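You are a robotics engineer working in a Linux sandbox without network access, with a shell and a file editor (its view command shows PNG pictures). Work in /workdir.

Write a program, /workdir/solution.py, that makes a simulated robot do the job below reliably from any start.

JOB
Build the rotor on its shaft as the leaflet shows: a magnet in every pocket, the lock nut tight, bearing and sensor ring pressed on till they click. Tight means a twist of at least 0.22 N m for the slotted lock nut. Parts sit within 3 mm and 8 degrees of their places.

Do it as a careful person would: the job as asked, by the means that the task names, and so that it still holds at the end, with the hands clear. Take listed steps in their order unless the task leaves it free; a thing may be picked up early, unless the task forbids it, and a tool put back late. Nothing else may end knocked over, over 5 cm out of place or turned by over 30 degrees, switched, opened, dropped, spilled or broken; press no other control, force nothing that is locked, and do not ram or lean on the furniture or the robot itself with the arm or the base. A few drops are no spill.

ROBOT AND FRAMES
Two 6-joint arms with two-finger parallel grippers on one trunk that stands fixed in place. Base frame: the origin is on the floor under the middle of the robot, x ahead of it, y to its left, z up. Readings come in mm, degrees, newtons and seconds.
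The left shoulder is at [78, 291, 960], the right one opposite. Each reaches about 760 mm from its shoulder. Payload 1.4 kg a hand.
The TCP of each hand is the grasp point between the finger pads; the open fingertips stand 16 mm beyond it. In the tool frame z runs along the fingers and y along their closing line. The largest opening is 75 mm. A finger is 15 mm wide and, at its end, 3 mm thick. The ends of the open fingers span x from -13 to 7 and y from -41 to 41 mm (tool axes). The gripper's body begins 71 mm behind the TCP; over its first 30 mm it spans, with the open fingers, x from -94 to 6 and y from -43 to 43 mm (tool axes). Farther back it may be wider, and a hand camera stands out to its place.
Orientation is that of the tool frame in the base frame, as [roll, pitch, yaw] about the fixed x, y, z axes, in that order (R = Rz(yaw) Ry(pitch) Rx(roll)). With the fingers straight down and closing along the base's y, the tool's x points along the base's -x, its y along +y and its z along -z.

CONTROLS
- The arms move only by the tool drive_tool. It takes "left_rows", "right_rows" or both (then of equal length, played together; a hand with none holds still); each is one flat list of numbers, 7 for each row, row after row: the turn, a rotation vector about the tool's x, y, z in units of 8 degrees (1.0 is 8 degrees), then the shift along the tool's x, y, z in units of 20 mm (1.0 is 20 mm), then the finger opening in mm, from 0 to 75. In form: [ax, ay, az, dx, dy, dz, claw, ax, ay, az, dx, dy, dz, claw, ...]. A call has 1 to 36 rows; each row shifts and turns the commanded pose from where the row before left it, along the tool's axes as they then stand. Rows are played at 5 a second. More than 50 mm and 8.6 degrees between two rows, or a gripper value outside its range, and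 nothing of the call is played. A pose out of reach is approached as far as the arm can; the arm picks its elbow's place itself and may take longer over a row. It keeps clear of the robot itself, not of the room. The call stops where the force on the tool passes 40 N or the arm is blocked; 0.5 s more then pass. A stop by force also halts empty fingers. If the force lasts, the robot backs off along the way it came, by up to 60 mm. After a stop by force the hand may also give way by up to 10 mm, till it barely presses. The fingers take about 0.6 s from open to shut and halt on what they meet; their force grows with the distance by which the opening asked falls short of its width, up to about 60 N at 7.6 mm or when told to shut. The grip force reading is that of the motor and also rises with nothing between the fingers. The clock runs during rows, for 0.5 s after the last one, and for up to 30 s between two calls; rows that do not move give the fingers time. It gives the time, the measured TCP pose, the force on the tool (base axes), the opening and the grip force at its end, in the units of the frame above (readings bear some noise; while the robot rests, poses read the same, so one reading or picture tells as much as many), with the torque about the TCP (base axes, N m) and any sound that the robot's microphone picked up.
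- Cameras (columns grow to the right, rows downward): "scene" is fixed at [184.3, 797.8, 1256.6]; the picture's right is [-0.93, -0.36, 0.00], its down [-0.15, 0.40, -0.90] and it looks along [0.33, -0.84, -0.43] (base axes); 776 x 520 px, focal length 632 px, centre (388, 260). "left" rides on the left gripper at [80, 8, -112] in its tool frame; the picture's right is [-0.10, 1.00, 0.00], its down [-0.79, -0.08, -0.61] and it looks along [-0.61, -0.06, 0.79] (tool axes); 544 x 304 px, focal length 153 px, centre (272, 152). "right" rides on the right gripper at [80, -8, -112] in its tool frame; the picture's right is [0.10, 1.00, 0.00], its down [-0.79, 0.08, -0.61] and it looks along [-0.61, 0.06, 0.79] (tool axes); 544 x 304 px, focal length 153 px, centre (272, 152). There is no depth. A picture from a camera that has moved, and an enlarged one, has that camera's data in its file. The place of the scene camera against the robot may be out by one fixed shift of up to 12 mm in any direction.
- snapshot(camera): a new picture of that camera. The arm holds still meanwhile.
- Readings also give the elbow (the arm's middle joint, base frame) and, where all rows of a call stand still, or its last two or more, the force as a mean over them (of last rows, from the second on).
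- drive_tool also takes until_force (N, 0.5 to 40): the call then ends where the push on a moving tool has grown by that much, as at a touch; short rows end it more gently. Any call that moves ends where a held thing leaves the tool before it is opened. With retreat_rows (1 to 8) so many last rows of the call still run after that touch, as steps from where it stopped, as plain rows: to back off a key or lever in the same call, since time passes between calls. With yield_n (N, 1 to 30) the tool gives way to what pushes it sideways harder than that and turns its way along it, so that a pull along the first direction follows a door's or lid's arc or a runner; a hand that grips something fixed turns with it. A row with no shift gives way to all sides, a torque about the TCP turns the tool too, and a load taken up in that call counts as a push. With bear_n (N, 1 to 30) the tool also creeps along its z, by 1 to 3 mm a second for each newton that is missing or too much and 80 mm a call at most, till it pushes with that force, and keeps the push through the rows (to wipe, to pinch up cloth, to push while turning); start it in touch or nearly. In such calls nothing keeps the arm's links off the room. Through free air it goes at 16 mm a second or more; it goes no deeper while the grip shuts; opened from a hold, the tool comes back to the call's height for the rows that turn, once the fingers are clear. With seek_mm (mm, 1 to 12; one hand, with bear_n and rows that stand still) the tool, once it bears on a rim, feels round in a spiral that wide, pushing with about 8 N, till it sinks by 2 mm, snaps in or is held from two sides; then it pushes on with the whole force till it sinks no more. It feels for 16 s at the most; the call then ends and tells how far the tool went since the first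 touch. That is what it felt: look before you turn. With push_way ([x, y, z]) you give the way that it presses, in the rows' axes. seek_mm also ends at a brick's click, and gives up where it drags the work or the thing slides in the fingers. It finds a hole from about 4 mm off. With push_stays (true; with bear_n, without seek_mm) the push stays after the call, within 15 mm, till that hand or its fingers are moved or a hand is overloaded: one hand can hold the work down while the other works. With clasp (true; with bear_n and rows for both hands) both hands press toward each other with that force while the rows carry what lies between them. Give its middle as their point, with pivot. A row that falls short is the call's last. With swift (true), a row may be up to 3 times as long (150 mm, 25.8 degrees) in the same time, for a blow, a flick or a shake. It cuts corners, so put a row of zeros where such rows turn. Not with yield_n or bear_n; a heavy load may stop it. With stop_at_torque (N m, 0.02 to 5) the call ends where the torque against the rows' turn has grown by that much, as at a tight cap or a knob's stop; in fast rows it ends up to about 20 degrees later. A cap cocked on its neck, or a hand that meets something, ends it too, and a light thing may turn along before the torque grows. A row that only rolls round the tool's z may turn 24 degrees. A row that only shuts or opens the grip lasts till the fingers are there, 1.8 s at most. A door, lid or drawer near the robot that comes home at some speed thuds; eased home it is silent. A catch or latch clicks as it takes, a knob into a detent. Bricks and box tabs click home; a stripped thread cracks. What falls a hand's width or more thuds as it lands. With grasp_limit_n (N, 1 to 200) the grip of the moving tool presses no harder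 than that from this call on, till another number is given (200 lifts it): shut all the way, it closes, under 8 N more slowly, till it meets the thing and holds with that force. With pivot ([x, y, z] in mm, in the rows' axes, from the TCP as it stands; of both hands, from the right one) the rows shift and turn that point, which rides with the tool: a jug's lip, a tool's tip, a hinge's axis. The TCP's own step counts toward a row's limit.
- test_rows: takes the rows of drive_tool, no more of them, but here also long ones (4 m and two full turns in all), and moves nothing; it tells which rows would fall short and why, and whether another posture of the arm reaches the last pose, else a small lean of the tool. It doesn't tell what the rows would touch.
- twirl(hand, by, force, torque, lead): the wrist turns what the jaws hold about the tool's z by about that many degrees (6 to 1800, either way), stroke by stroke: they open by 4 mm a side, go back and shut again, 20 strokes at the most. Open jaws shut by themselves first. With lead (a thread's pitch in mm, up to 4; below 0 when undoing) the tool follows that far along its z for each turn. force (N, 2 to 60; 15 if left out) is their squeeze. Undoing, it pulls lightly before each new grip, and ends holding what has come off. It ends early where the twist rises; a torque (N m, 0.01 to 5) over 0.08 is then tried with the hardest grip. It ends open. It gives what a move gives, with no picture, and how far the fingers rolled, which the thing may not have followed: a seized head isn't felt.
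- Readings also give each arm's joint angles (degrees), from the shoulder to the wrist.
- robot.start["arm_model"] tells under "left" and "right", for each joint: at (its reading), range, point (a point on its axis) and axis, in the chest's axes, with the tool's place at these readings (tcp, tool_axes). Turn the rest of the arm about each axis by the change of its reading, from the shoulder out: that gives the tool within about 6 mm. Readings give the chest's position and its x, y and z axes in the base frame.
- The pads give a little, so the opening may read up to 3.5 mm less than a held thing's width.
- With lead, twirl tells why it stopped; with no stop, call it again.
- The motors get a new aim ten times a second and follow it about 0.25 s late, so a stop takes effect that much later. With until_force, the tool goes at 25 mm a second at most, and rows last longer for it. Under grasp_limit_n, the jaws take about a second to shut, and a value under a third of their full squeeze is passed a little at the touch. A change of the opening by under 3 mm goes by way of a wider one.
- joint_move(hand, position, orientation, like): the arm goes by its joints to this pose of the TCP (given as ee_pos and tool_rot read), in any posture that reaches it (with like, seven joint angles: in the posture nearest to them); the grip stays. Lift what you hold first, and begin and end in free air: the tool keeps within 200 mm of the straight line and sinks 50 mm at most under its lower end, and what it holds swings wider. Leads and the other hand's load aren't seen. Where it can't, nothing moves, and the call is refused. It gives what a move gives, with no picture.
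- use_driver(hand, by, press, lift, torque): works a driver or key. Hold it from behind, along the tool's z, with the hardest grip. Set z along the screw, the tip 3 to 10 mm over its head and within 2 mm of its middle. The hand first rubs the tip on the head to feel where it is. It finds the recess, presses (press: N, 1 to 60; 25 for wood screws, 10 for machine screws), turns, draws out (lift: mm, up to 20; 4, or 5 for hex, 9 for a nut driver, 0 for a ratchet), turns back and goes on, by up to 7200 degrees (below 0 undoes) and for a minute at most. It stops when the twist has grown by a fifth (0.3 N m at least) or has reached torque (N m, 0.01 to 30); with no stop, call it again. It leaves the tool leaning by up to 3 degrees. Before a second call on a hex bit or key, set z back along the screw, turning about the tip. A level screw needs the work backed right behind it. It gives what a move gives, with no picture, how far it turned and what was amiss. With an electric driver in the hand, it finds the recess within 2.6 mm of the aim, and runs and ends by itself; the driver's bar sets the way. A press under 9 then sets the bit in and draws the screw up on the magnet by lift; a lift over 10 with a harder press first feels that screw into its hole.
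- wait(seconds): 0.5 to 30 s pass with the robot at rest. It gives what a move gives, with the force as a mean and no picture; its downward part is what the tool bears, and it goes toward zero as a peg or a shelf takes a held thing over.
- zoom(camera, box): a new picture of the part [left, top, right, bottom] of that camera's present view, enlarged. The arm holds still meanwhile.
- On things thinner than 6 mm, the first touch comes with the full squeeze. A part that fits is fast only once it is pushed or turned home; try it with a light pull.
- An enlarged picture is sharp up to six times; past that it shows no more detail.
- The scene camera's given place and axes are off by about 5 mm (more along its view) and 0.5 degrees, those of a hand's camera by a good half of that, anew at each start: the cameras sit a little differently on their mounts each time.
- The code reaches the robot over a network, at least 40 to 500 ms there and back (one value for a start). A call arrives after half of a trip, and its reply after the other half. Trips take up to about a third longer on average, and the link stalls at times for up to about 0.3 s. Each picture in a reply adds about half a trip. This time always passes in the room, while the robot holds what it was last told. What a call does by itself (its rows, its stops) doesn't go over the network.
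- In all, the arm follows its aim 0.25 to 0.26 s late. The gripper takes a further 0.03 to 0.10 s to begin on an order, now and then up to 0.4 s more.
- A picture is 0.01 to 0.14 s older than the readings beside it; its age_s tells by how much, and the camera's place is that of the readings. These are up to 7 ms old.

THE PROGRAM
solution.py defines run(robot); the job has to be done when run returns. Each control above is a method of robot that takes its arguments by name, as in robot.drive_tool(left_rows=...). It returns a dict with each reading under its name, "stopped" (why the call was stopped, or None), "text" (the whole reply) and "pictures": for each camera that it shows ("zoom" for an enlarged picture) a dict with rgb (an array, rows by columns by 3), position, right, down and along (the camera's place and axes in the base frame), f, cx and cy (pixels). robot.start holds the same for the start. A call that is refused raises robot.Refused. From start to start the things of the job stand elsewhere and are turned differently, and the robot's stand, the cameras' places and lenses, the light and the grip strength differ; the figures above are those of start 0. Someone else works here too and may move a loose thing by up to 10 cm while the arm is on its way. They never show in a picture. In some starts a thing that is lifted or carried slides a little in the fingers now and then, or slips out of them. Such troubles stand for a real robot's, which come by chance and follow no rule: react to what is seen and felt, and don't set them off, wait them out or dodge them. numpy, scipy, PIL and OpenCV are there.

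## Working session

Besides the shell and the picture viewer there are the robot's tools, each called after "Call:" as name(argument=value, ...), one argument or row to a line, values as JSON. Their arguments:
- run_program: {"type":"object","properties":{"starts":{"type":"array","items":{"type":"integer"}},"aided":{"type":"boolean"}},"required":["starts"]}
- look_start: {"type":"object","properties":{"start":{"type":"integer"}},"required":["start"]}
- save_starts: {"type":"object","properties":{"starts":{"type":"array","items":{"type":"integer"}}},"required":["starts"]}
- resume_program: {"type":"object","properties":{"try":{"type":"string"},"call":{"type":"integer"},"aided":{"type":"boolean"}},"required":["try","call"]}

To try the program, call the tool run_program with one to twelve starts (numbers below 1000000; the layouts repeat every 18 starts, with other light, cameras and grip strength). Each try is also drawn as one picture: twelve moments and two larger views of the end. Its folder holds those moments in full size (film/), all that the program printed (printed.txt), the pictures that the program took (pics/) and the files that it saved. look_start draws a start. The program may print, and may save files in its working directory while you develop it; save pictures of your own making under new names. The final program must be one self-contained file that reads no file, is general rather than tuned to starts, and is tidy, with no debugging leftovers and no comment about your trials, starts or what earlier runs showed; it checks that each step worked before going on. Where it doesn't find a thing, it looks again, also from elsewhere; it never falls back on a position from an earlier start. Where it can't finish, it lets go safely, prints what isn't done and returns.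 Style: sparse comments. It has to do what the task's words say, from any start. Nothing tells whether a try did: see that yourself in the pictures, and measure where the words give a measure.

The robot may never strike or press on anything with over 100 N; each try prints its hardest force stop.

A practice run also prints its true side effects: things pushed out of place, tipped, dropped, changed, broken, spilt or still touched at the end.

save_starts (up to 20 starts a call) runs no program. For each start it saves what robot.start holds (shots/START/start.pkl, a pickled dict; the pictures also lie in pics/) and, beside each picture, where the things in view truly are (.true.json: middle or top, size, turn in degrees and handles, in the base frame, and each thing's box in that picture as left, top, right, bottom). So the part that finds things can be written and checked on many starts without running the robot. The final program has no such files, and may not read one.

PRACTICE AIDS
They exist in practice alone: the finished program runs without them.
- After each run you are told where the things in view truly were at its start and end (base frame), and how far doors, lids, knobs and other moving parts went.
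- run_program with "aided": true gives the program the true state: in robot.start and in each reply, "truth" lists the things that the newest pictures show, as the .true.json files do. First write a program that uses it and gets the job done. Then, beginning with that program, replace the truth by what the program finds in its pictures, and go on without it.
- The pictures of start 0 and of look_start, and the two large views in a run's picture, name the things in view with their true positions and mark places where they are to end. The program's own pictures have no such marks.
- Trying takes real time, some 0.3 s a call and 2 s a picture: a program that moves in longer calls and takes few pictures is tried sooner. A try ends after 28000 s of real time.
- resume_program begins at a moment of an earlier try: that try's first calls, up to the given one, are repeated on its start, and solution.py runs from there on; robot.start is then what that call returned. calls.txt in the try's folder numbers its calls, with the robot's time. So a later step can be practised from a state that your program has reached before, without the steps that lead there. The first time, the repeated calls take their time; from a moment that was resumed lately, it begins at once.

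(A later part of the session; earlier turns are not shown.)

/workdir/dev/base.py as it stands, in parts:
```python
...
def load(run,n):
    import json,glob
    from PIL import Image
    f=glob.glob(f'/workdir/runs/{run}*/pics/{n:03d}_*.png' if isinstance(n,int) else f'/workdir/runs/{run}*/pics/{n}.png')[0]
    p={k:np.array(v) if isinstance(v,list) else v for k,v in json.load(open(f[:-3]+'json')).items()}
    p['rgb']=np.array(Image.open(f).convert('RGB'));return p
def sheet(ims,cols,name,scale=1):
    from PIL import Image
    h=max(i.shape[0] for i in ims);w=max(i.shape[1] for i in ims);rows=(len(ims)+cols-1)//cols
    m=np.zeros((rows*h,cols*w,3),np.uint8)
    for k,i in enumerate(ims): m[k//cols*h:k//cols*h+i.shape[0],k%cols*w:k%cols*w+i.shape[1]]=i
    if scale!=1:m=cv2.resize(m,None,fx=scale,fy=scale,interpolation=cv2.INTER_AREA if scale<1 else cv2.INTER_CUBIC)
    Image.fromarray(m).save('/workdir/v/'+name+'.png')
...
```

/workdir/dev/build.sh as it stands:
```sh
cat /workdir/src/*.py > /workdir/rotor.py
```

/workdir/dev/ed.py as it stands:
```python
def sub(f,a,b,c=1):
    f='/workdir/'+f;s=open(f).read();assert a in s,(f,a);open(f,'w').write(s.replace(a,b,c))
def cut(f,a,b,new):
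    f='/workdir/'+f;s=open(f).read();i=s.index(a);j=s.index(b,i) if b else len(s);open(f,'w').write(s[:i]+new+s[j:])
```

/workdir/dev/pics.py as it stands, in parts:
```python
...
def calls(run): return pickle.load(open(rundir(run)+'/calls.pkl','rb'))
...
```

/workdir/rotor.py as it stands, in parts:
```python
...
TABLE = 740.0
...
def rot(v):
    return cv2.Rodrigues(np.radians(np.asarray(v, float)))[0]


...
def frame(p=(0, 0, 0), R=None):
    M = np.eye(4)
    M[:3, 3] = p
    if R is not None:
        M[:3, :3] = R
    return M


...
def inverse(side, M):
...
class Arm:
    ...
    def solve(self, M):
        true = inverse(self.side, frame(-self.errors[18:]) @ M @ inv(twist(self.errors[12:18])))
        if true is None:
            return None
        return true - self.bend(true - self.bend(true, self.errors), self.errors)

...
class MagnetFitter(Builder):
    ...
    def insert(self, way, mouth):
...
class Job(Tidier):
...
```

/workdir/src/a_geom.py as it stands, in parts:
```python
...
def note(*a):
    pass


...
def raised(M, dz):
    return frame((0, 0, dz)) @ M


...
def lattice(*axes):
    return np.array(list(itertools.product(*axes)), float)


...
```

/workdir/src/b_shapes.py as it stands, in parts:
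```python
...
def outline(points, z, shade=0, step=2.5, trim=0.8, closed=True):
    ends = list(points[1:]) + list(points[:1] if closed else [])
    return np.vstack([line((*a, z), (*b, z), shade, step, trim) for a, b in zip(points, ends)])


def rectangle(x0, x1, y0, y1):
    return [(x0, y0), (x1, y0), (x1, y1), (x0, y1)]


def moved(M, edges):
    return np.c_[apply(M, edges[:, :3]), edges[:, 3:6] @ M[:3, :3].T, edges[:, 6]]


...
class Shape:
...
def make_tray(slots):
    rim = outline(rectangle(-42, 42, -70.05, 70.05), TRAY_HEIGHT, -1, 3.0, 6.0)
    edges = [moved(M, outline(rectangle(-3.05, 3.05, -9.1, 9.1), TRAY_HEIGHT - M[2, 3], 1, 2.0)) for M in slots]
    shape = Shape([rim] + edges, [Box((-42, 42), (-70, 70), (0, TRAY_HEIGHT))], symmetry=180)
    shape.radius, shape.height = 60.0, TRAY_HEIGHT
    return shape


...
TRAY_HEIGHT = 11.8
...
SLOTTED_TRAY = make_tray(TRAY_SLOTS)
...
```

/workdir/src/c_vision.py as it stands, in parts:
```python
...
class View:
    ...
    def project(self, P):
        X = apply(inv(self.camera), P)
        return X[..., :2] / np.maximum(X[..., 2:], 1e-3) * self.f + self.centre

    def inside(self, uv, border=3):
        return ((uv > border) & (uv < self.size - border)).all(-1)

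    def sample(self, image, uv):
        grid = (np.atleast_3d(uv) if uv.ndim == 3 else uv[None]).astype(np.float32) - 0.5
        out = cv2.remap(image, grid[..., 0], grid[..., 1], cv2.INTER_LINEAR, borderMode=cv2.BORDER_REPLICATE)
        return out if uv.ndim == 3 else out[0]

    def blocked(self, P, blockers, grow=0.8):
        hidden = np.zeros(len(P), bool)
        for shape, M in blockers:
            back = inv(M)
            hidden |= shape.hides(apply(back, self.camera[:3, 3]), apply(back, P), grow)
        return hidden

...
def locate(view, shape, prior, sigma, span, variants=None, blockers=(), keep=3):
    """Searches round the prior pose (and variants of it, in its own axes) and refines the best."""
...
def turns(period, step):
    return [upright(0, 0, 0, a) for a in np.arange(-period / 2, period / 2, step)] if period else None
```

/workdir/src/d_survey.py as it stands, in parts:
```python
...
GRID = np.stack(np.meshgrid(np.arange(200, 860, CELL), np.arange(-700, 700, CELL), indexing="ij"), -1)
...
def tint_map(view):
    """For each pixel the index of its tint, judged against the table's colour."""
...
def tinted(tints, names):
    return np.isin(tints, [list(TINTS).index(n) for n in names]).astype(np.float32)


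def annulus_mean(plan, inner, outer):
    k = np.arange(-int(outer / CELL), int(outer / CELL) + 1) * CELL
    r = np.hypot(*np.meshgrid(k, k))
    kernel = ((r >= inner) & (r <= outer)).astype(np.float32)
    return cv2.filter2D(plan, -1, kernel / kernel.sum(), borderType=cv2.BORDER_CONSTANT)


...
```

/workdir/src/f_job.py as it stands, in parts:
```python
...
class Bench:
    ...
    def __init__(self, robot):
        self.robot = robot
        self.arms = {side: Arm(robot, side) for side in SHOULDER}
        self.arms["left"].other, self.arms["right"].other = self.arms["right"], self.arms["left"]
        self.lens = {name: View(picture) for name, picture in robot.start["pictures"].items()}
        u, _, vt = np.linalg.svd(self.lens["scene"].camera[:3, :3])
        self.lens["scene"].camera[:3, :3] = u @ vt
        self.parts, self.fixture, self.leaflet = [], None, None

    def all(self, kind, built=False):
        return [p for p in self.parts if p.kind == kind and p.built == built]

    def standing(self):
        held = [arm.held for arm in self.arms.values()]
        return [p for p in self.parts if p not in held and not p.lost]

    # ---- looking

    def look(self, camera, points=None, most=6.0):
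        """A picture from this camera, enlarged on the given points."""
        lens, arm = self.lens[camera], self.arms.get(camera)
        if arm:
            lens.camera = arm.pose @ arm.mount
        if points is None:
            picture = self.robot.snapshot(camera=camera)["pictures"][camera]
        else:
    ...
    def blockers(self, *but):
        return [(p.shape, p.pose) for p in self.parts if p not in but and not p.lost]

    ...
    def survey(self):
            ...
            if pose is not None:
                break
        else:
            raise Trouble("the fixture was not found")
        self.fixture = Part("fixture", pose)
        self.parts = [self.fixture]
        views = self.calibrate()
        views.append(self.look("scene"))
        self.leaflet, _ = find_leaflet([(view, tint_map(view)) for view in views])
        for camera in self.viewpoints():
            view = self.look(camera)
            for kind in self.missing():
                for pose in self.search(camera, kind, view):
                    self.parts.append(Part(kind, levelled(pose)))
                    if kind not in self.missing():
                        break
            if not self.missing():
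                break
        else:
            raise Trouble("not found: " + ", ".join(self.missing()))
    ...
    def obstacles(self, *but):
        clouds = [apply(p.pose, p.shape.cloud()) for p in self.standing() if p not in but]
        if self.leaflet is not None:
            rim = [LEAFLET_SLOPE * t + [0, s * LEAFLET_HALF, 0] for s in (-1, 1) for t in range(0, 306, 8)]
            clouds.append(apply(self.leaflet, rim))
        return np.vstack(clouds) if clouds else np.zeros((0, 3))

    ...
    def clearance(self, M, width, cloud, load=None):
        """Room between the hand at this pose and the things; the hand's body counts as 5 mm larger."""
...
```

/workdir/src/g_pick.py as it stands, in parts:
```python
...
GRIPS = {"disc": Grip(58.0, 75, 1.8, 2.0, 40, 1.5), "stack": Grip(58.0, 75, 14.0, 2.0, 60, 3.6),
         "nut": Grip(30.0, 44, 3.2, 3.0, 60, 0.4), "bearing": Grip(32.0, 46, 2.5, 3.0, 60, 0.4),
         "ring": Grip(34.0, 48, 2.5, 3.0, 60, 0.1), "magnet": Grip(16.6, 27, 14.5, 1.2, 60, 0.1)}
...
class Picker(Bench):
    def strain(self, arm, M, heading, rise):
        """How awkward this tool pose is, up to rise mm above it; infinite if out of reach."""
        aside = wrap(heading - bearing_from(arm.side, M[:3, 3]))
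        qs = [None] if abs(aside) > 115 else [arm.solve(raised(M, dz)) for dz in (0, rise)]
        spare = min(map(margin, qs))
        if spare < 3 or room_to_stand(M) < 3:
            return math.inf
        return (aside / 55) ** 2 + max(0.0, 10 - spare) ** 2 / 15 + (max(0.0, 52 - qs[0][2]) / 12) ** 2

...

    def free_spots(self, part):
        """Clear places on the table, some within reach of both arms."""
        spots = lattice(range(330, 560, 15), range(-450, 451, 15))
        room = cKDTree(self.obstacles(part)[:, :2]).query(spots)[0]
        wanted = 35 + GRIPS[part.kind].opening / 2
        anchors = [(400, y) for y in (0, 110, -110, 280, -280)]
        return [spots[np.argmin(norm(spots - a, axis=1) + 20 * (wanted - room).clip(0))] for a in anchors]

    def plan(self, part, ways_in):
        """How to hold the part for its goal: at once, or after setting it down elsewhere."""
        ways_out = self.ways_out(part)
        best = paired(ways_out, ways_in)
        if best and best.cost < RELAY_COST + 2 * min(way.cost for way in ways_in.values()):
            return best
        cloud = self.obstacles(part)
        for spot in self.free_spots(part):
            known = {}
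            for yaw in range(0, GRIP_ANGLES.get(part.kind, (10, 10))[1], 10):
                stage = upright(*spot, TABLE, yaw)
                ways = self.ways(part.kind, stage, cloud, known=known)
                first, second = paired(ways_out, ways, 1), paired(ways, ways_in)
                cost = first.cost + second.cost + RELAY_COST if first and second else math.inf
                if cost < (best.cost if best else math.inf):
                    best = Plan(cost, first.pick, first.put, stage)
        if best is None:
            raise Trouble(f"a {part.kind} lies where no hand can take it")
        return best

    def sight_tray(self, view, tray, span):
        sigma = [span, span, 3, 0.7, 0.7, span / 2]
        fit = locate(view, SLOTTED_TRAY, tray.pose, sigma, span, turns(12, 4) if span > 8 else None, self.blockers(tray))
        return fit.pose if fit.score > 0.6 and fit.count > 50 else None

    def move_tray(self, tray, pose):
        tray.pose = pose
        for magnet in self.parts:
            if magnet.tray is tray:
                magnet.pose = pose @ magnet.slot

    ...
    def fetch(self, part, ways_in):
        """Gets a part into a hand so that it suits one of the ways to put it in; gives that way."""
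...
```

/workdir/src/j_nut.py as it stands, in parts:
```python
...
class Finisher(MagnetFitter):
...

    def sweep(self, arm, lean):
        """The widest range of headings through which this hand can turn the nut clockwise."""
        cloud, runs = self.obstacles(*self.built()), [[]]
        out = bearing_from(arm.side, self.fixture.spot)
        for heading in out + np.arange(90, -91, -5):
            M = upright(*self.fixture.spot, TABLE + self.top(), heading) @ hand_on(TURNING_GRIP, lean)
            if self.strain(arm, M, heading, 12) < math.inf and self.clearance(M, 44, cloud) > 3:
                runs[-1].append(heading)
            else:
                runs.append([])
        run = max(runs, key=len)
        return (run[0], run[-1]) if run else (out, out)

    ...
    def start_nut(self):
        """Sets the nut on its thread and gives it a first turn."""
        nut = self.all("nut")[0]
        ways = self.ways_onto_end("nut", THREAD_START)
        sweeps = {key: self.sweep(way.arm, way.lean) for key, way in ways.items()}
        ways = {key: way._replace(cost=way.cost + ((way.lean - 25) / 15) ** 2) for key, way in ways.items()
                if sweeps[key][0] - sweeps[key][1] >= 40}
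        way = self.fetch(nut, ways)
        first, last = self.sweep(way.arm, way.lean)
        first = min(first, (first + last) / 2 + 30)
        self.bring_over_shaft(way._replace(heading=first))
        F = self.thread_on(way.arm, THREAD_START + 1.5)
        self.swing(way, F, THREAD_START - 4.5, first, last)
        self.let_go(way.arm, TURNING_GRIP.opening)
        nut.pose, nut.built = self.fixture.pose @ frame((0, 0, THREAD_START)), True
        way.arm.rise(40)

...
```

```bash
cd /workdir/dev; cat > t17.py <<'E'
from wrap import *
from rotor import *
run,side,a,b=sys.argv[1],sys.argv[2],int(sys.argv[3]),int(sys.argv[4])
C=pickle.load(open(f'/workdir/runs/{run}/calls.pkl','rb'))
M=None
for n,name,k,r,_ in C:
    if n>b: break
    if name=='joint_move' and k['hand']==side: M=frame(k['position'],Rotation.from_euler('xyz',k['orientation'],degrees=True).as_matrix())
    qs=[]
    for row in np.reshape(k.get(side+'_rows',[]),(-1,7)):
        if M is not None: M=M@frame(row[3:6]*20,rot(row[:3]*8));qs.append(inverse(side,M))
    if n>=a and side+'_ee_pos' in r:
        X=frame(r[side+'_ee_pos'],Rotation.from_euler('xyz',r[side+'_tool_rot'],degrees=True).as_matrix())
        print(n,name,len(qs),'cmd',inverse(side,M).round(1),'q',inverse(side,X).round(1),'d',(X-M)[:3,3].round(1),'F',r[side+'_contact_force'],'t',r['time_s'])
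        if len(sys.argv)>5 and n==int(sys.argv[5]): print(np.array(qs).round(1))
E
python3 t17.py 044_start48 left 702 712 709;python3 t17.py 044_start48 left 716 723;  python3 t17.py 044_start41 right 289 304
```

```text
702 drive_tool 14 cmd [-22.   39.1  70.4  32.3   0.2   2.1] q [-21.7  38.1  69.   33.1  -0.6   1.7] d [ 3.4 -0.2 16.5] F [0.8, 0.3, 1.3] t 1295.8
703 joint_move 0 cmd [-22.   39.1  70.4  32.3   0.2   2.1] q [-21.7  38.2  68.9  33.2  -0.6   1.7] d [ 3.4 -0.1 16.3] F [-0.2, -0.8, 1.6] t 1296.8
705 drive_tool 8 cmd [-20.9  41.2  76.6  24.4  -2.    0.5] q [-21.3  39.6  75.9  25.1  -1.3   1.1] d [ 1.2 -2.9 17.3] F [0.0, -0.6, 1.9] t 1299.8
706 drive_tool 13 cmd [-28.8  62.6  34.3  68.2  33.1  70.1] q [-28.5  60.5  36.9  66.6  32.1  69.4] d [-0.4  0.6  6.2] F [-5.6, 3.8, -0.7] t 1303.1
708 drive_tool 3 cmd [-28.8  62.6  34.3  68.2  33.1  70.1] q [-28.7  61.8  34.2  67.1  33.   69.7] d [ 4.9 -2.4  8.9] F [3.3, -3.3, 5.6] t 1306.1
709 drive_tool 23 cmd [-14.2  63.2  33.4  68.4 -34.8 -67.6] q [-14.3  60.8  33.5  65.7 -34.4 -66.7] d [12.7 -2.7 24.7] F [-5.9, 0.7, 1.6] t 1311.4
[[-27.5  55.5  43.   60.2  30.1  63.5]
 [-27.2  51.6  50.6  53.1  28.4  57.1]
 [-26.8  48.5  56.7  47.   26.3  50.5]
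 [-26.3  45.8  61.8  41.5  23.8  43.9]
 [-25.7  43.6  66.2  36.6  20.8  37.2]
 [-25.   41.7  69.8  32.5  17.4  30.5]
 [-24.3  40.3  72.6  29.1  13.7  23.9]
 [-23.4  39.2  74.8  26.5   9.6  17.4]
 [-22.5  38.4  76.2  24.8   5.3  10.9]
 [-21.5  38.   77.   23.9   0.9   4.4]
 [-20.6  38.   77.1  23.7  -3.6  -2. ]
 [-19.6  41.5  75.   26.1  -8.   -8.4]
 [-18.7  42.2  73.7  27.6 -12.3 -14.9]
 [-17.8  43.3  71.6  30.1 -16.4 -21.4]
 [-17.   44.7  68.9  33.3 -20.3 -28. ]
 [-16.3  46.5  65.4  37.2 -23.8 -34.7]
 [-15.7  48.8  61.2  42.  -26.9 -41.4]
 [-15.2  51.5  56.1  47.5 -29.5 -48.2]
 [-14.8  54.6  50.1  53.6 -31.7 -54.8]
 [-14.5  58.4  42.8  60.5 -33.5 -61.3]
 [-14.2  63.2  33.4  68.4 -34.8 -67.6]
 [-14.2  63.2  33.4  68.4 -34.8 -67.6]
 [-14.2  63.2  33.4  68.4 -34.8 -67.6]]
710 drive_tool 3 cmd [-14.2  63.2  33.4  68.4 -34.8 -67.6] q [-14.4  62.1  34.1  66.4 -34.3 -66.7] d [ 6.4 -1.6  8. ] F [4.9, -0.9, 0.6] t 1313.0
711 drive_tool 3 cmd [-14.3  63.2  33.1  68.5 -34.7 -67.6] q [-14.4  56.7  45.7  58.5 -34.3 -66.6] d [ 1.9 -0.5  1.6] F [4.9, -1.2, 4.5] t 1314.3
712 drive_tool 7 cmd [-14.2  61.3  32.7  71.1 -34.8 -67.5] q [-14.1  53.9  49.3  59.3 -35.3 -66.6] d [-4.4  1.1 -8.5] F [-3.2, 0.0, -1.1] t 1316.5
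716 drive_tool 9 cmd [-20.9  41.2  76.5  24.5  -1.9   0.4] q [-21.3  40.3  75.6  25.4  -1.    0.8] d [ 1.8 -2.4 13.3] F [-1.8, 0.0, 1.0] t 1326.3
717 drive_tool 13 cmd [-28.7  61.9  35.6  67.6  33.   70.1] q [-28.4  59.6  37.7  65.9  31.9  69.4] d [ 1.9 -0.3 10. ] F [-5.1, 2.7, -0.3] t 1329.7
719 drive_tool 3 cmd [-28.7  61.9  35.6  67.6  33.   70.1] q [-28.6  60.5  36.2  66.4  32.1  69.9] d [ 3.5 -2.8  9.4] F [-5.0, 2.3, -0.6] t 1332.7
720 drive_tool 23 cmd [-14.5  65.4  28.4  71.2 -34.7 -67.3] q [-14.4  61.1  30.4  66.5 -34.2 -66.8] d [16.6 -2.  34.3] F [-5.1, 1.5, 3.0] t 1338.0
721 drive_tool 3 cmd [-14.5  65.4  28.4  71.2 -34.7 -67.3] q [-14.4  62.8  31.1  67.9 -34.  -66.7] d [ 8.2  1.2 12.5] F [-1.1, 0.5, -0.4] t 1339.6
722 drive_tool 3 cmd [-14.6  65.4  28.   71.4 -34.7 -67.3] q [-14.5  56.4  50.8  57.7 -34.2 -66.4] d [-16.6   5.7 -24.9] F [5.0, -1.0, 0.2] t 1340.9
723 drive_tool 11 cmd [-14.7  61.4  33.   75.4 -34.9 -67.1] q [-14.6  51.7  54.4  56.1 -34.4 -66.5] d [ 9.2 -0.4 -9. ] F [3.1, 0.6, -0.6] t 1343.9
289 drive_tool 27 cmd [ 22.7  61.4  38.3  66.3 -23.9 -47.4] q [ 23.   59.5  39.1  65.4 -22.9 -46.8] d [ 1.4  6.4 13.4] F [-3.3, -1.1, 0.4] t 568.9
292 drive_tool 7 cmd [ 23.8  66.1  32.7  69.  -24.3 -49.2] q [ 23.4  65.   32.5  68.7 -23.4 -48.4] d [ 3.7 -0.4 10.3] F [-4.0, -2.6, -0.8] t 572.6
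294 drive_tool 4 cmd [ 23.4  64.6  32.4  66.9 -22.1 -47.2] q [ 23.3  64.9  32.8  68.1 -22.7 -47.9] d [-5.1 -4.7 -4.5] F [-1.2, -0.2, -0.3] t 574.9
295 drive_tool 4 cmd [ 23.4  64.5  32.6  66.5 -22.1 -47.9] q [ 23.3  64.5  33.5  67.3 -22.8 -48. ] d [-5.1 -5.2 -4.5] F [-1.4, -0.7, -0.6] t 576.8
296 drive_tool 4 cmd [ 23.3  64.1  33.4  66.3 -22.9 -48. ] q [ 23.3  64.3  33.9  67.1 -22.8 -47.9] d [-5.1 -2.3 -4.8] F [-1.5, -0.2, -0.7] t 578.5
297 drive_tool 4 cmd [ 23.3  63.9  33.8  66.  -23.  -48. ] q [ 23.3  64.4  33.7  67.2 -22.8 -47.9] d [-5.  -2.1 -4.8] F [-1.7, 0.1, -0.7] t 580.2
298 drive_tool 8 cmd [ 23.3  66.9  33.6  67.  -23.  -48. ] q [ 23.3  63.9  35.4  66.4 -22.9 -48. ] d [ 1.1  1.4 18.5] F [-2.7, -0.7, 2.0] t 582.8
299 drive_tool 6 cmd [ 23.4  66.   35.3  66.3 -23.1 -48. ] q [ 23.3  64.1  35.   66.5 -23.  -47.8] d [ 3.5  0.9 18.2] F [-2.0, -1.1, 3.8] t 584.9
300 drive_tool 6 cmd [ 23.3  66.2  34.9  66.4 -23.2 -47.9] q [ 23.3  65.6  32.   68.1 -23.1 -47.9] d [ 4.8  1.6 18.5] F [-3.4, -0.6, 2.8] t 587.1
301 drive_tool 14 cmd [ 23.3  68.8  31.9  66.  -24.8 -47. ] q [ 23.3  66.7  29.9  68.7 -23.8 -47.5] d [-0.5  3.4 26.5] F [-5.3, -1.2, 3.8] t 590.8
303 drive_tool 5 cmd [ 23.3  64.3  29.8  69.4 -24.  -47.6] q [ 23.3  68.   26.9  70.5 -23.9 -47.5] d [ -0.3  -0.5 -19.8] F [2.9, 1.7, -1.4] t 593.3
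304 drive_tool 10 cmd [ 23.3  57.8  26.9  70.3 -24.  -47.6] q [ 23.2  59.2  29.   68.9 -23.8 -47.6] d [ -0.3  -0.4 -23.1] F [0.6, 0.2, -1.4] t 596.3
```

```bash
cd /workdir; cat dev/sh.py; python3 dev/sh.py 044_start41 2 0.65 159 161 164 170 182 191; grep -E "^\[(15[0-9]|16[0-9]|170)\].*fit" runs/044_start41/log.txt
```

```text
import sys,glob,cv2,numpy as np,os
sys.path.insert(0,'/workdir/dev')
import base,pics
# usage: sh.py run cols scale n1 n2 ...  (fit overlay if there, else raw picture; prefix r for raw)
run,cols,scale=sys.argv[1],int(sys.argv[2]),float(sys.argv[3]);ims=[]
if os.path.exists('/workdir/v/a.png'):os.remove('/workdir/v/a.png')
d=glob.glob(f'/workdir/runs/{run}*')[0]
for n in sys.argv[4:]:
    f=f'{d}/fit/{n}.jpg'
    if os.path.exists(f): im=cv2.imread(f)[...,::-1]
    else: im=pics.raw(run,int(n.lstrip("r")))
    im=cv2.resize(im,(int(1088*scale),int(1088*scale*im.shape[0]/im.shape[1])),interpolation=cv2.INTER_AREA if im.shape[1]>1088*scale else cv2.INTER_CUBIC)
    cv2.putText(im,n,(4,16),0,.55,(255,255,0),2);ims.append(im)
base.sheet(ims,cols,'a')
[151]   fit SLOTTED_TRAY 0.73 172 [ 0.35  0.57  5.16  1.55  1.   -0.53]
[159]   fit magnet 0.53 70 [ 0.14 -0.39  1.33 -0.22 -0.01  0.24]
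[162]   fit stack 0.86 184 [-2.54  1.09 -0.33 -0.56  0.25 -0.19]
[164]   fit stack 0.88 169 [-1.05  2.01  0.05 -0.49  0.01 -0.14]
[170]   fit stack 0.89 171 [-0.24  1.54 -1.08 -1.34 -0.64 -0.63]Traceback (most recent call last):
  File "/workdir/dev/sh.py", line 11, in <module>
    else: im=pics.raw(run,int(n.lstrip("r")))
             ~~~~~~~~^^^^^^^^^^^^^^^^^^^^^^^^
  File "/workdir/dev/pics.py", line 7, in raw
    return cv2.imread(fs[len(fs)-len(c)+c.index(n)])[...,::-1]
                      ~~^^^^^^^^^^^^^^^^^^^^^^^^^^^
IndexError: list index out of range
```

View /workdir/v/a.png

```text
The path /workdir/v/a.png does not exist. Please provide a valid path.
```

```bash
cd /workdir; python3 dev/sh.py 044_start41 2 0.65 151 159 164 170; for r in 044_start38 044_start41 044_start44 044_start48; do echo $r; grep -E "fit SLOTTED" runs/$r/log.txt | head -24 | awk '{$2="";$3="";print}' | tr '\n' ';' | sed 's/  */ /g'; echo; done
```

```text
044_start38
[135] 0.94 170 [-0.11 -0.23 0.34 0.34 0.24 0.07];[143] 0.90 115 [ 1.4 -0.54 1.51 0.03 -0.19 -0.04];[163] 0.92 218 [-1.19 1.23 -0.88 0.26 0.12 -0.16];[167] 0.90 126 [ 0.55 -0.33 -0.32 -0.13 0.04 0.2 ];[198] 0.93 201 [-0.34 -0.14 1.1 -0.05 0.03 0.27];[220] 0.94 192 [-0.24 -0.52 -0.53 -0.14 -0.04 0.07];[243] 0.87 103 [ 2.79 -3.16 2.77 -0.16 0.85 0.12];[267] 0.98 112 [-0.15 -0.75 -0.1 0.14 -0.54 -0.02];[316] 0.94 249 [ 0.08 0.2 -0.15 -0. -0.1 -0.31];[321] 0.91 216 [ 1.3 -0.81 0.91 0.06 -0.1 -0.18];[343] 0.92 205 [-0.32 -0.48 -0.38 -0.16 -0.14 0.42];[348] 0.86 171 [-0.31 -0.84 0.18 -0.04 0.21 0.1 ];[367] 0.96 225 [-0.12 1.35 -0.73 0.35 0.19 -0.08];[375] 0.90 180 [-1.24 -1.27 2.47 -0.32 -0.3 0.08];[391] 0.95 234 [ 0.46 2.76 -1.99 0.16 0.17 -0.01];[398] 0.92 257 [-0.68 -1.2 0.16 -0.11 -0.07 0.01];[423] 0.96 242 [-2.39 0.7 -1.39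 -0.05 0.33 0.26];[429] 0.93 256 [ 1.58 -0.15 0.71 0.04 -0.22 -0.07];[445] 0.93 258 [-1. 0. -0.01 -0.02 0. 0.24];[450] 0.91 180 [ 0.44 -0.1 0.33 -0.08 -0.07 -0.2 ];
044_start41
[151] 0.73 172 [ 0.35 0.57 5.16 1.55 1. -0.53];[251] 0.91 151 [ 0.26 -2. -1.32 -0.36 0.36 -0.42];[281] 0.68 220 [ 1.76 0.77 -0.43 -0.08 -0.8 0.22];[335] 0.90 207 [-0.19 1.39 0.01 0.19 0.03 0.01];[360] 0.92 171 [ 0.21 0.98 0.36 -0.17 -0.06 0.44];[394] 0.86 216 [-1.09 7.07 -0.45 -1.06 0.51 0.57];[417] 0.91 239 [ 1.6 -0.48 -1.28 -0.32 -0.19 0.63];[473] 0.94 233 [ 1.06 -6.02 -4.55 -0.03 -0.12 0.14];[473] 0.97 234 [ 0.79 0.11 0.89 0.06 -0.23 -0.23];[473] 0.97 226 [ 0.14 -1.31 0.01 -0.04 0.06 -0.27];[482] 0.96 239 [-0.07 -0.22 -0.47 0.04 0.02 0.03];[482] 0.98 233 [ 0.4 -0.2 1.07 0.12 -0.19 -0.17];[482] 0.96 164 [-0.18 -1.09 -0.1 -0.01 0.03 -0.34];[529] 0.90 203 [-2.14 0.17 0.64 0.36 0.07 0.52];[529] 0.93 234 [-0.13 -0.51 0.14 -0.06 -0.06 -0.22];[529] 0.94 186 [ 0.11 -0.79 -0.02 -0.15 -0.07 -0.2 ];[538] 0.87 151 [-1.53 -0.89 -0.5 -0.05 0.32 -0.03];[538] 0.96 225 [ 0.2 -0.78 -0.19 -0.33 -0.28 -0.17];[538] 0.95 215 [ 0.36 -1.1 -0.48 -0.22 -0.23 -0.16];[624] 0.98 215 [ 0.4 0.15 0.61 -0.07 0.01 -0.07];[624] 0.96 237 [ 0.31 -0.02 1.07 0.04 -0.26 -0.34];[624] 0.97 227 [-0.15 -0.76 0.05 0.03 -0.04 -0.21];[633] 0.96 244 [-0.43 0. -0.6 0.09 -0.03 0.04];[633] 0.97 246 [ 0.24 -0.48 0.97 0.15 -0.15 -0.23];
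044_start44
[131] 0.96 145 [ 0.21 -0.85 1.24 0.27 0.1 0.05];[135] 0.93 153 [ 0.13 -0.8 0.27 -0.18 -0.01 0.29];[165] 0.96 176 [ 0.54 1.42 0.43 0.08 -0.13 0.1 ];[170] 0.94 153 [ 0.52 -0.49 -0.68 0.14 -0.06 -0.17];[190] 0.89 234 [-0.33 0.86 0.39 -0.05 0.12 0.15];[213] 0.91 144 [-0.16 -2.49 1.38 0.15 -0.04 0.18];[240] 0.91 154 [ 0.67 1.1 -0.91 -0.37 0.37 -0.51];[244] 0.86 138 [ 1.18 -0.06 -0.12 0.09 -0.03 -0.09];[269] 0.91 211 [-0.63 0.91 0.73 -0.01 -0.07 -0.17];[325] 0.87 244 [-1.92 -1.56 -0.01 0.35 0.04 0.6 ];[330] 0.79 153 [-0.33 0.16 -0.51 -0.08 -0.01 -0.14];[347] 0.92 259 [ 0.16 0.82 -0.15 0.29 0.13 -0. ];[352] 0.85 192 [-0.01 -1.24 -0.25 -0.2 0.38 -0.19];[369] 0.93 224 [ 0.22 0.36 -0.25 0.03 -0.05 -0.15];[374] 0.90 191 [ 0.93 -0.75 0.67 -0.08 -0.13 0.21];[401] 0.91 221 [-0.82 2.5 -1.28 -0.49 0.33 -0.6 ];[409] 0.91 202 [-0.42 0.91 -0.31 0.1 0.21 0.26];[429] 0.89 266 [-0.89 -1.81 -0.32 -0.17 -0.12 -0.01];[434] 0.82 188 [ 1.71 1.52 0.18 0.12 -0.34 -0.09];[450] 0.89 267 [ 1.63 3.1 0.35 -0.39 -0.34 0.22];[455] 0.88 262 [ 0.83 -0.66 0. -0.11 -0.02 0.09];
044_start48
[141] 0.95 173 [-0.55 0.53 1.19 -0.29 0.36 0.21];[160] 0.93 196 [-0. 0.81 0.08 0.02 -0.27 0.48];[165] 0.81 173 [-0.58 -1.43 0.46 -0.12 0.02 -0.14];[192] 0.94 132 [ 0.14 1.48 3.01 0.32 -0.06 -0.06];[214] 0.91 127 [ 0.55 -0.87 -0.41 0.12 0.39 0.1 ];[235] 0.94 205 [-0.61 0.32 -0.96 0.1 0.08 -0.23];[242] 0.93 148 [ 0.24 -0.47 -1.02 -0.17 -0.12 0.12];[269] 0.95 117 [-0.92 0.21 -0.76 -0.22 -0.01 -0.18];[291] 0.91 246 [-1.98 2.42 -0.48 0.09 -0.21 -0.16];[418] 0.94 217 [ 0.8 0.24 2.91 0.3 -0.05 0.29];[423] 0.90 184 [ 0.68 -1.07 -1.23 -0.04 -0.02 0.02];[440] 0.95 259 [-0.64 0.83 -1.82 -0.31 0.29 0.1 ];[445] 0.92 228 [-3. 0.63 0.58 0.22 -0. -0.67];[461] 0.96 178 [-0.55 -0.01 0.01 -0.04 0.02 0.03];[465] 0.95 226 [ 0.42 -0.34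 -0.39 -0.09 -0.02 -0.01];[481] 0.91 260 [-0.76 -0.7 -0.14 -0.12 0.01 0.14];[486] 0.84 226 [ 0.28 0.09 0.75 0.01 -0.11 0.11];[503] 0.93 247 [-1.2 0.38 -0.76 0.02 0.19 -0.05];
```

View /workdir/v/a.png

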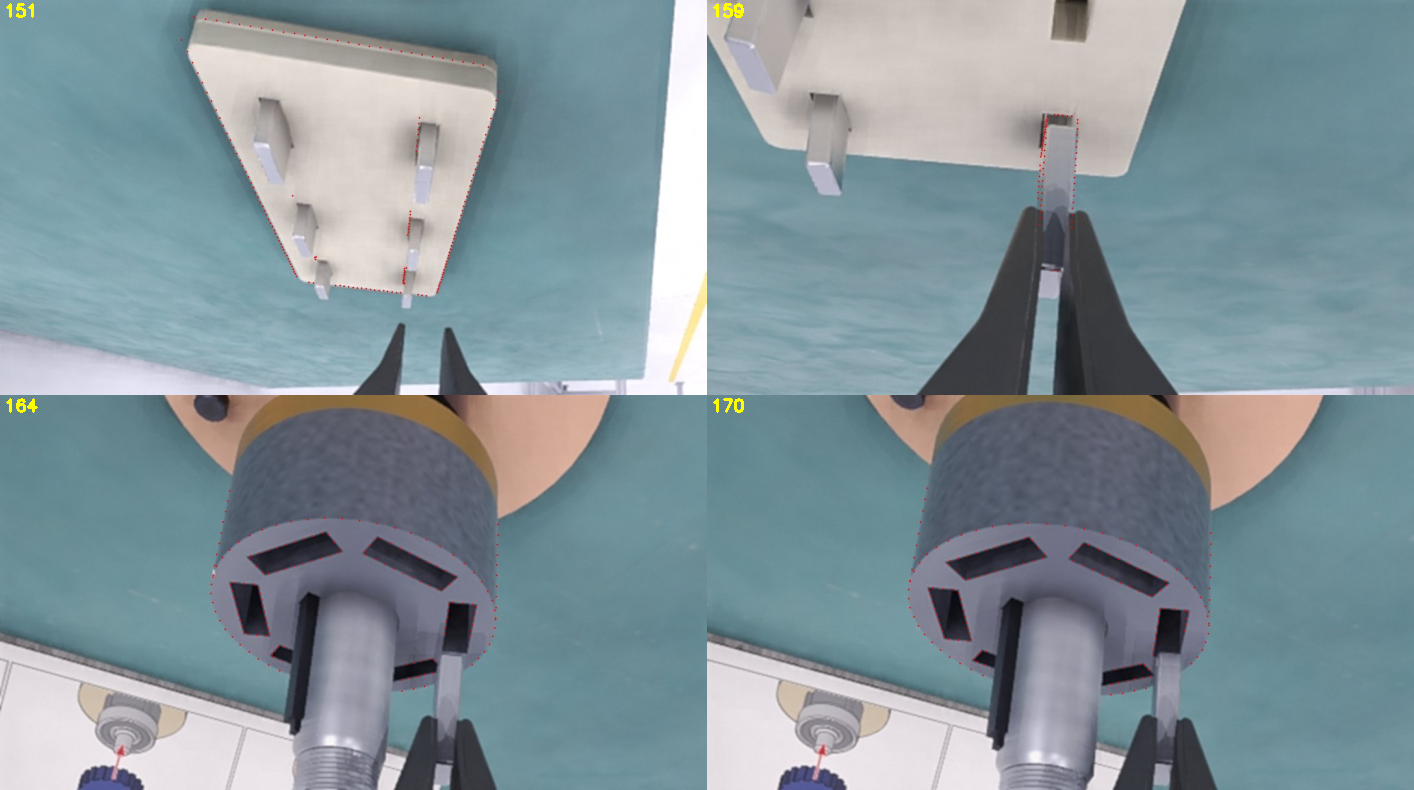

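```bash
cd /workdir; python3 dev/sh.py 044_start48 2 0.65 748 753 740 818; grep -E "^\[(748|753|740|818)\].*fit" runs/044_start48/log.txt; awk -F'[][]' '$2>=505 && $2<=512' runs/044_start38/log.txt | cut -c1-150; grep -E "PLAN nut|EARLY|ASIDE" runs/044_start38/log.txt
```

```text
[740]   fit Shape 0.11 174 [ 0.89  1.46  0.12 -0.13 -0.16 -0.  ]
[740]   fit nut 0.12 140 [ -0.7    1.75   3.55   0.06   0.32 -39.42]
[748]   fit Shape 0.68 165 [ 1.54  2.52 -0.27 -0.48 -0.19 -0.  ]
[748]   fit nut 0.72 136 [-0.27 -0.62 -0.01 -0.21  0.1   0.35]
[753]   fit Shape 0.17 172 [ 3.88  2.37 -2.55  0.3  -0.22 -0.  ]
[753]   fit nut 0.23 102 [  0.77  -0.56  -3.86   0.33  -0.28 -33.59]
[818]   fit Shape 0.13 176 [ 3.04  1.04  2.98  0.15 -0.04  0.  ]
[818]   fit nut 0.25 105 [  0.75  -0.88  -1.48   0.05  -0.34 -48.52]
[505]   mv r dq [0.  0.5 0.  0.  0.  0. ] err [ 0.   -0.51 -0.01  0.    0.    0.  ] mm [1.21 1.36 4.38]
[507]   mv r dq [ 0.  -6.4  0.4  6.  -0.  -0. ] err [-0.    0.23  0.2  -0.34  0.    0.  ] mm [-0.63 -0.71 -2.09]
[507] PLAN nut 0.005996995905521815 left 25 30.0 331.4486856599711 -20.08777183813399 False
[508]   mv r dq [-83.2 -52.2 -16.6 107.   -3.1   1.7] err [-0.27 -0.57  0.45  0.16 -0.14  0.15] mm [-3.31  0.33 -0.04]
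[510]   mv l dq [-64.7  36.3  17.6 -63.2  -0.6  -0.1] err [ 0.22  0.12 -0.21  0.32 -0.52 -0.07] mm [-0.19  0.12 -0.19]
[512]   fit nut 0.01 170 [ -1.76 -20.2    0.48  -0.03  -0.04 -21.36]
[512] TROUBLE a nut is not where it was | real 1242 sim 1000
[512] CHECKPOINT  real 1242
[486] PLAN nut 28.205529865630787 right 55 30.0 369.7619170461017 50.0 [405. 105.]
[507] PLAN nut 0.005996995905521815 left 25 30.0 331.4486856599711 -20.08777183813399 False
[536] PLAN nut 1.2775123397483164 left 35 30.0 -19.139981771601946 -20.08777183813399 False
```

View /workdir/v/a.png

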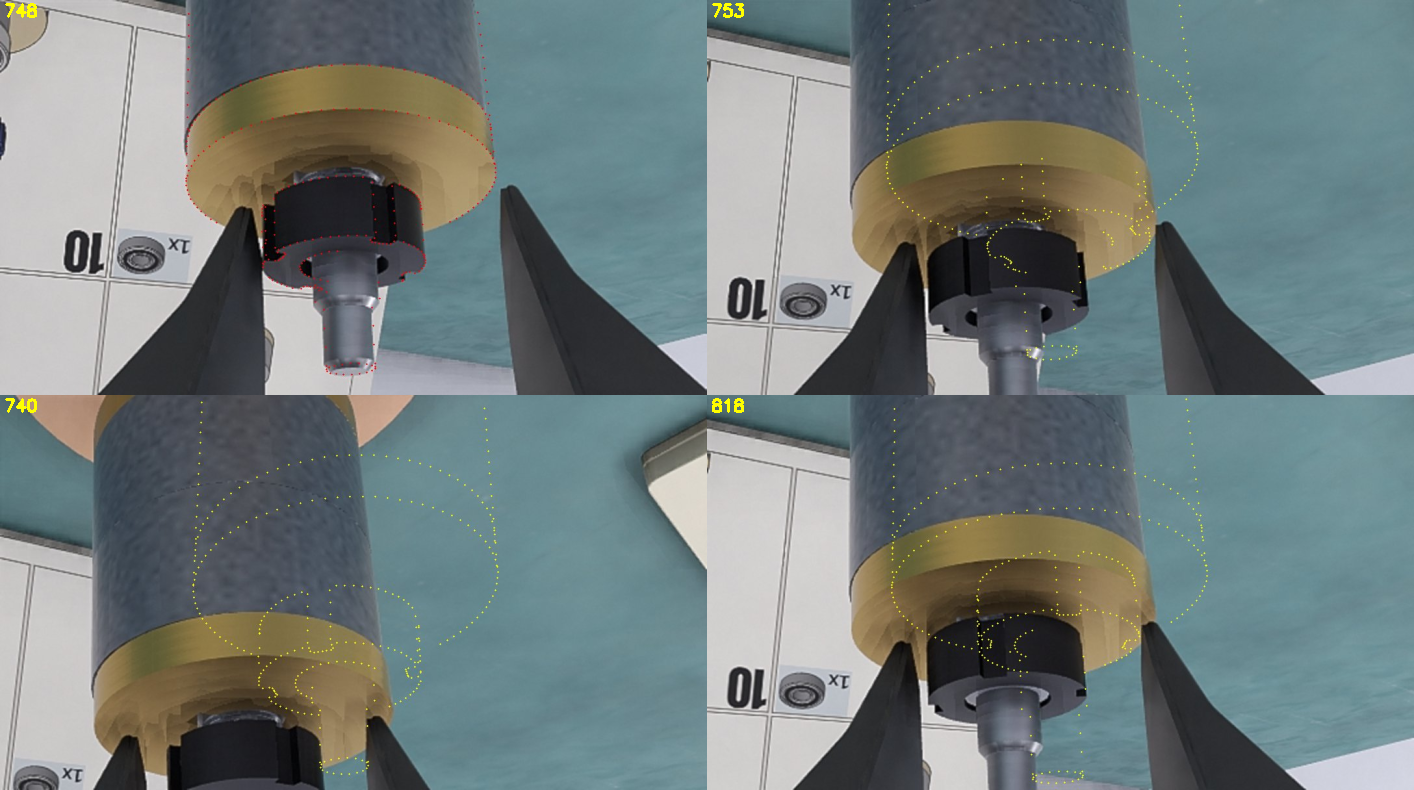

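```bash
cd /workdir/dev; cat > t18.py <<'E'
import pickle,re,glob,sys,numpy as np
rows=[]
for d in sorted(sum([glob.glob(f'/workdir/runs/{r}*') for r in sys.argv[1:]],[])):
    try: C={c[0]:c for c in pickle.load(open(d+'/calls.pkl','rb'))}
    except Exception: continue
    cur=None
    for l in open(d+'/log.txt'):
        m=re.match(r'\[(\d+)\] +(\w+)(.*)',l)
        if not m: continue
        n,w,rest=int(m[1]),m[2],m[3].split()
        if w=='PLAN' and rest[0]=='magnet': cur=dict(run=d[-11:],n=n,side=rest[2],lean=int(rest[3]),w=float(rest[4]),k=0,trims=0,ok=0)
        if cur and w=='touch': cur['k']+=1;cur.setdefault('q',C[n][3][cur['side']+'_joint angles'])
        if cur and w=='trim': cur['trims']+=1
        if cur and w in('filled','TROUBLE') and cur['k']: cur['ok']=w=='filled';rows.append(cur);cur=None
for lo,hi in((0,40),(40,48),(48,56),(56,65),(65,80),(80,200)):
  for w in(16.6,4.6):
    R=[r for r in rows if lo<=r['q'][3]<hi and r['w']==w]
    if R: print(lo,hi,w,len(R),' '.join('%d%s'%(r['k'],'' if r['ok'] else '!') for r in R),'trims/try %.1f'%(sum(r['trims'] for r in R)/sum(r['k'] for r in R)))
for lean in range(5,60,5):
    R=[r for r in rows if r['lean']==lean]
    if R: print('lean',lean,len(R),'mean tries %.2f'%np.mean([r['k'] for r in R]),sum(not r['ok'] for r in R))
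E
python3 t18.py 040 041 044
```

```text
0 40 16.6 2 1 1! trims/try 3.5
0 40 4.6 2 3 1! trims/try 4.5
40 48 16.6 16 1 1 1 1 1 1 1 1 1 1 1 1 1 1 1 1 trims/try 2.6
40 48 4.6 4 1 1 1 1 trims/try 0.8
48 56 16.6 16 1 3 1 1 1 2 1 1 1 1 1 1 1 1 2 1 trims/try 2.3
48 56 4.6 7 1 1 1 8! 1 1 1 trims/try 1.9
56 65 16.6 10 2 1 1 2 1 1 1 2 1 1 trims/try 1.5
56 65 4.6 11 1 1 1 1 1 1 6 1 1 1 1 trims/try 1.9
65 80 16.6 8 1 1 1 1 1 1 1 1 trims/try 1.2
65 80 4.6 7 1 1 1 1 1 1 1 trims/try 0.6
80 200 16.6 14 1 1 1 1 1 1 1 1 1 1 1 1 1 1 trims/try 1.9
80 200 4.6 10 1 1 1 1 1 1 1 1 1 1 trims/try 1.5
lean 10 1 mean tries 2.00 0
lean 15 5 mean tries 1.40 0
lean 25 8 mean tries 1.00 0
lean 30 35 mean tries 1.06 0
lean 35 15 mean tries 1.00 1
lean 40 36 mean tries 1.44 2
lean 45 4 mean tries 1.00 0
lean 50 2 mean tries 1.00 0
lean 55 1 mean tries 1.00 0
```

```bash
cd /workdir; cat > /tmp/e3.py <<'E'
import sys;sys.path.insert(0,'/workdir/dev')
from ed import *
G='src/g_pick.py'
sub(G,'(max(0.0, 52 - qs[0][2]) / 12) ** 2','(max(0.0, 52 - min(q[2] for q in qs)) / 7) ** 2')
cut(G,'    def free_spots(self, part):','    def plan(self','''    def free_spots(self, part):
        """Clear places well inside the table's edge, some within reach of both arms."""
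        view = self.look("scene")
        view.blockers += self.blockers()
        strays = cv2.erode((bareness(view) < 0).astype(np.uint8), np.ones((3, 3), np.uint8)) > 0
        spots = lattice(range(300, 600, 15), range(-450, 451, 15))
        spots = spots[self.off_table(spots) < -60]
        room = cKDTree(np.vstack([self.obstacles(part)[:, :2], GRID[strays & (self.off_table(GRID) < -15)]])).query(spots)[0]
        wanted = 35 + GRIPS[part.kind].opening / 2
        anchors = [(400, y) for y in (0, 110, -110, 280, -280)]
        return [spots[np.argmin(norm(spots - a, axis=1) + 20 * (wanted - room).clip(0))] for a in anchors]

''')
cut(G,'    def sight_tray(self','    def move_tray(','''    def sight_tray(self, view, tray, span):
        sigma = [span, span, 3, 0.7, 0.7, span / 2]
        shifts = [frame(d) for d in np.vstack([np.eye(3), -np.eye(3)]) * min(span / 2, 4)]
        fit = locate(view, SLOTTED_TRAY, tray.pose, sigma, span, turns(12, 3) + shifts, self.blockers(tray), 6)
        return fit.pose if fit.score > 0.6 and fit.count > 50 else None

''')
sub('src/b_shapes.py','''    rim = outline(rectangle(-42, 42, -70.05, 70.05), TRAY_HEIGHT, -1, 3.0, 6.0)
    edges = [moved(M, outline(rectangle(-3.05, 3.05, -9.1, 9.1), TRAY_HEIGHT - M[2, 3], 1, 2.0)) for M in slots]
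    shape = Shape([rim] + edges,''','''    rims = [outline(rectangle(-42, 42, -70.05, 70.05), z, shade, step, 6.0) for z, shade, step in ((TRAY_HEIGHT, -1, 3), (0, 0, 5))]
    edges = [moved(M, outline(rectangle(-3.05, 3.05, -9.1, 9.1), TRAY_HEIGHT - M[2, 3], 1, 2.0)) for M in slots]
    shape = Shape(rims[:2 if slots else 1] + edges,''')
sub('src/d_survey.py','''def annulus_mean(''','''def bareness(view):
    """For each cell of the plan: 1 if the picture shows bare table there, -1 if something else, 0 if it is hidden."""
    P = np.dstack([GRID, np.full(GRID.shape[:2], TABLE)])
    uv = view.project(P)
    seen = view.inside(uv)
    seen[seen] = ~view.blocked(P[seen], view.blockers, 5)
    return np.where(view.sample(tinted(tint_map(view), ["table"]), uv) > 0.5, 1, -1) * seen


def find_table(views):
    """The table's edges as lines whose normals point outwards."""
    votes = np.array([bareness(view) for view in views])
    bare = cv2.erode(((votes.min(0) >= 0) & (votes.max(0) > 0)).astype(np.uint8), np.ones((3, 3), np.uint8))
    _, labels, stats, _ = cv2.connectedComponentsWithStats(bare)
    areas = stats[:, cv2.CC_STAT_AREA] * (np.arange(len(stats)) > 0)
    return ConvexHull(GRID[areas[labels] > 0.1 * areas.max()]).equations


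def annulus_mean(''')
B='src/f_job.py'
sub(B,'self.parts, self.fixture, self.leaflet = [], None, None','self.parts, self.fixture, self.leaflet, self.table = [], None, None, None')
sub(B,'''for view in views])
''','''for view in views])
        self.table = find_table(views)
        note("TABLE", GRID[self.off_table(GRID) < 0].min(0), GRID[self.off_table(GRID) < 0].max(0))
''')
sub(B,'''    # ---- looking
''','''    def off_table(self, spots):
        return (spots @ self.table[:, :2].T + self.table[:, 2]).max(-1)

    # ---- looking
''')
J='src/j_nut.py'
sub(J,'def sweep(self, arm, lean):','def sweep(self, arm, lean, rise=12):')
sub(J,'''            if self.strain(arm, M, heading, 12) < math.inf and self.clearance(M, 44, cloud) > 3:''','''            qs = [arm.solve(raised(M, dz)) for dz in (0, rise)]
            if min(map(margin, qs)) > 4 and min(q[2] for q in qs) > 47 and self.clearance(M, 44, cloud) > 3:''')
sub(J,'''        sweeps = {key: self.sweep(way.arm, way.lean) for key, way in ways.items()}
        ways = {key: way._replace(cost=way.cost + ((way.lean - 25) / 15) ** 2) for key, way in ways.items()
                if sweeps[key][0] - sweeps[key][1] >= 40}
        way = self.fetch(nut, ways)
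        first, last = self.sweep(way.arm, way.lean)
        first = min(first, (first + last) / 2 + 30)
''','''        sweeps = {key: self.sweep(way.arm, way.lean, 45) for key, way in ways.items()}
        ways = {key: way._replace(cost=way.cost + ((way.lean - 25) / 15) ** 2) for key, way in ways.items()
                if sweeps[key][0] - sweeps[key][1] >= 40}
        way = self.fetch(nut, ways)
        first, last = self.sweep(way.arm, way.lean, 45)
        first = min(first, (first + last) / 2 + 30)
''')
E
python3 /tmp/e3.py; sh dev/build.sh; cat dev/lay.py | head -50; cat dev/pics.py; ls shots | tr '\n' ' '; ls shots/5 shots/5/pics
```

```text
import sys;sys.path.insert(0,'/workdir');sys.path.insert(0,'/workdir/dev')
import json,glob,pickle,numpy as np
from rotor import *
L0=pickle.load(open('/workdir/dev/lay0.pkl','rb'))
def things(s):
    T={}
    for f in glob.glob(f'/workdir/shots/{s}/pics/*.true.json'):
        for t in json.load(open(f))['things']: T[t['name'],tuple(t['centre'])]=t
    return list(T.values())
if __name__=='__main__':
  for s in range(18):
    T=things(s);o=[]
    for t in T:
        if 'magnet' not in t['name']: o.append('%s(%d,%d,%d)'%(t['name'].split()[-1][:5],*t['centre'][:2],t['yaw']))
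    f=L0[s].get('fixture');print(s,sum('magnet' in t['name'] for t in T),'F',f and f[0][1][:2,3].round(),' '.join(sorted(o)),'|',' '.join('%s(%d,%d)'%(k[:2],*max(L0[s][k],key=lambda x:x[0])[1][:2,3]) for k in('nut','bearing','ring') if k in L0[s]))
class FakeRobot:
    def __init__(s): s.start=pickle.load(open('/workdir/shots/0/start.pkl','rb'))
def bench(s,turn=0,cls=None):
    b=(cls or MagnetFitter)(FakeRobot());T=things(s);f=L0[s].get('fixture')
    F=levelled(f[0][1]) if f else upright(480,-110,740,20)
    b.fixture=Part('fixture',F@upright(0,0,0,turn));b.parts=[b.fixture];b.leaflet=L0[s]['leaflet']
    for t in T:
        k=t['name'].split()[-1];k={'blank':'magnet'}.get(k,k)
        if k in('disc','stack','magnet'): b.parts.append(Part(k,upright(*t['centre'][:2],744 if k=='magnet' else 740,t['yaw'])))
    for sc,M in L0[s].get('tray',[]):
        if sc>.8:b.parts.append(Part('tray',levelled(M)))
    for k in('nut','bearing','ring'):
        if k in L0[s]:
            p=Part(k,levelled(max(L0[s][k],key=lambda x:x[0])[1]))
            if all(norm(p.spot-o.spot)>35 for o in b.parts): b.parts.append(p)
    return b
import glob,pickle,os,cv2,numpy as np
def rundir(run): return glob.glob(f'/workdir/runs/{run}*')[0]
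def calls(run): return pickle.load(open(rundir(run)+'/calls.pkl','rb'))
def raw(run,n):
    c=[x[0] for x in calls(run) if x[1] in('zoom','snapshot')]
    fs=[f for f in sorted(glob.glob(rundir(run)+'/pics/*.png'),key=lambda f:int(os.path.basename(f).split('_')[0])) if not os.path.basename(f).startswith('000')]
    return cv2.imread(fs[len(fs)-len(c)+c.index(n)])[...,::-1]
0 1 10 11 12 13 14 15 16 17 2 3 4 5 6 7 8 9 shots/5:
pics
start.pkl

shots/5/pics:
000_left.json
000_left.png
000_left.true.json
000_right.json
000_right.png
000_right.true.json
000_scene.json
000_scene.png
000_scene.true.json
```

```bash
cd /workdir/dev; cat > t19.py <<'E'
from lay import *
import time
ims=[]
class FR:
    def __init__(s,k): s.start=pickle.load(open(f'/workdir/shots/{k}/start.pkl','rb'))
    def snapshot(s,camera): return s.start
for s in range(18):
    b=Job(FR(s));V=[b.look(c) for c in('scene','left','right')];t=time.time()
    b.table=find_table(V);inside=b.off_table(GRID)<0
    v=V[0];uv=v.project(np.dstack([GRID,np.full(GRID.shape[:2],TABLE)]));im=(v.sample(v.rgb,uv)*v.inside(uv)[...,None]).astype('uint8').copy()
    st=cv2.erode((bareness(v)<0).astype('uint8'),np.ones((3,3),'uint8'))>0
    im[st&inside]=im[st&inside]//2+np.array([120,0,0],'uint8')
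    im[abs(b.off_table(GRID))<3]=(255,255,0)
    print(s,GRID[inside].min(0),GRID[inside].max(0),'%.1f'%(time.time()-t),end='; ')
    im=cv2.resize(im[::-1,::-1],None,fx=.6,fy=.6,interpolation=cv2.INTER_AREA);cv2.putText(im,str(s),(4,16),0,.55,(255,255,0),2);ims.append(im)
import base;base.sheet(ims,4,'a')
E
python3 t19.py
```

```text
0 [ 226. -612.] [856. 696.] 3.3; 1 [ 202. -662.] [856. 626.] 3.3; 2 [ 268. -584.] [856. 696.] 2.9; 3 [ 224. -580.] [856. 696.] 3.0; 4 [ 246. -604.] [856. 696.] 2.9; 5 [ 304. -698.] [856. 676.] 3.2; 6 [ 258. -654.] [856. 638.] 2.8; 7 [ 254. -668.] [856. 610.] 2.7; 8 [ 218. -698.] [856. 652.] 3.2; 9 [ 218. -698.] [856. 696.] 2.9; 10 [ 256. -698.] [856. 614.] 3.0; 11 [ 218. -448.] [856. 696.] 3.0; 12 [ 314. -542.] [856. 696.] 3.6; 13 [ 276. -640.] [856. 650.] 3.5; 14 [ 256. -498.] [856. 696.] 3.4; 15 [ 214. -640.] [856. 646.] 3.5; 16 [ 278. -658.] [856. 656.] 3.4; 17 [ 258. -698.] [856. 680.] 3.1; 
```

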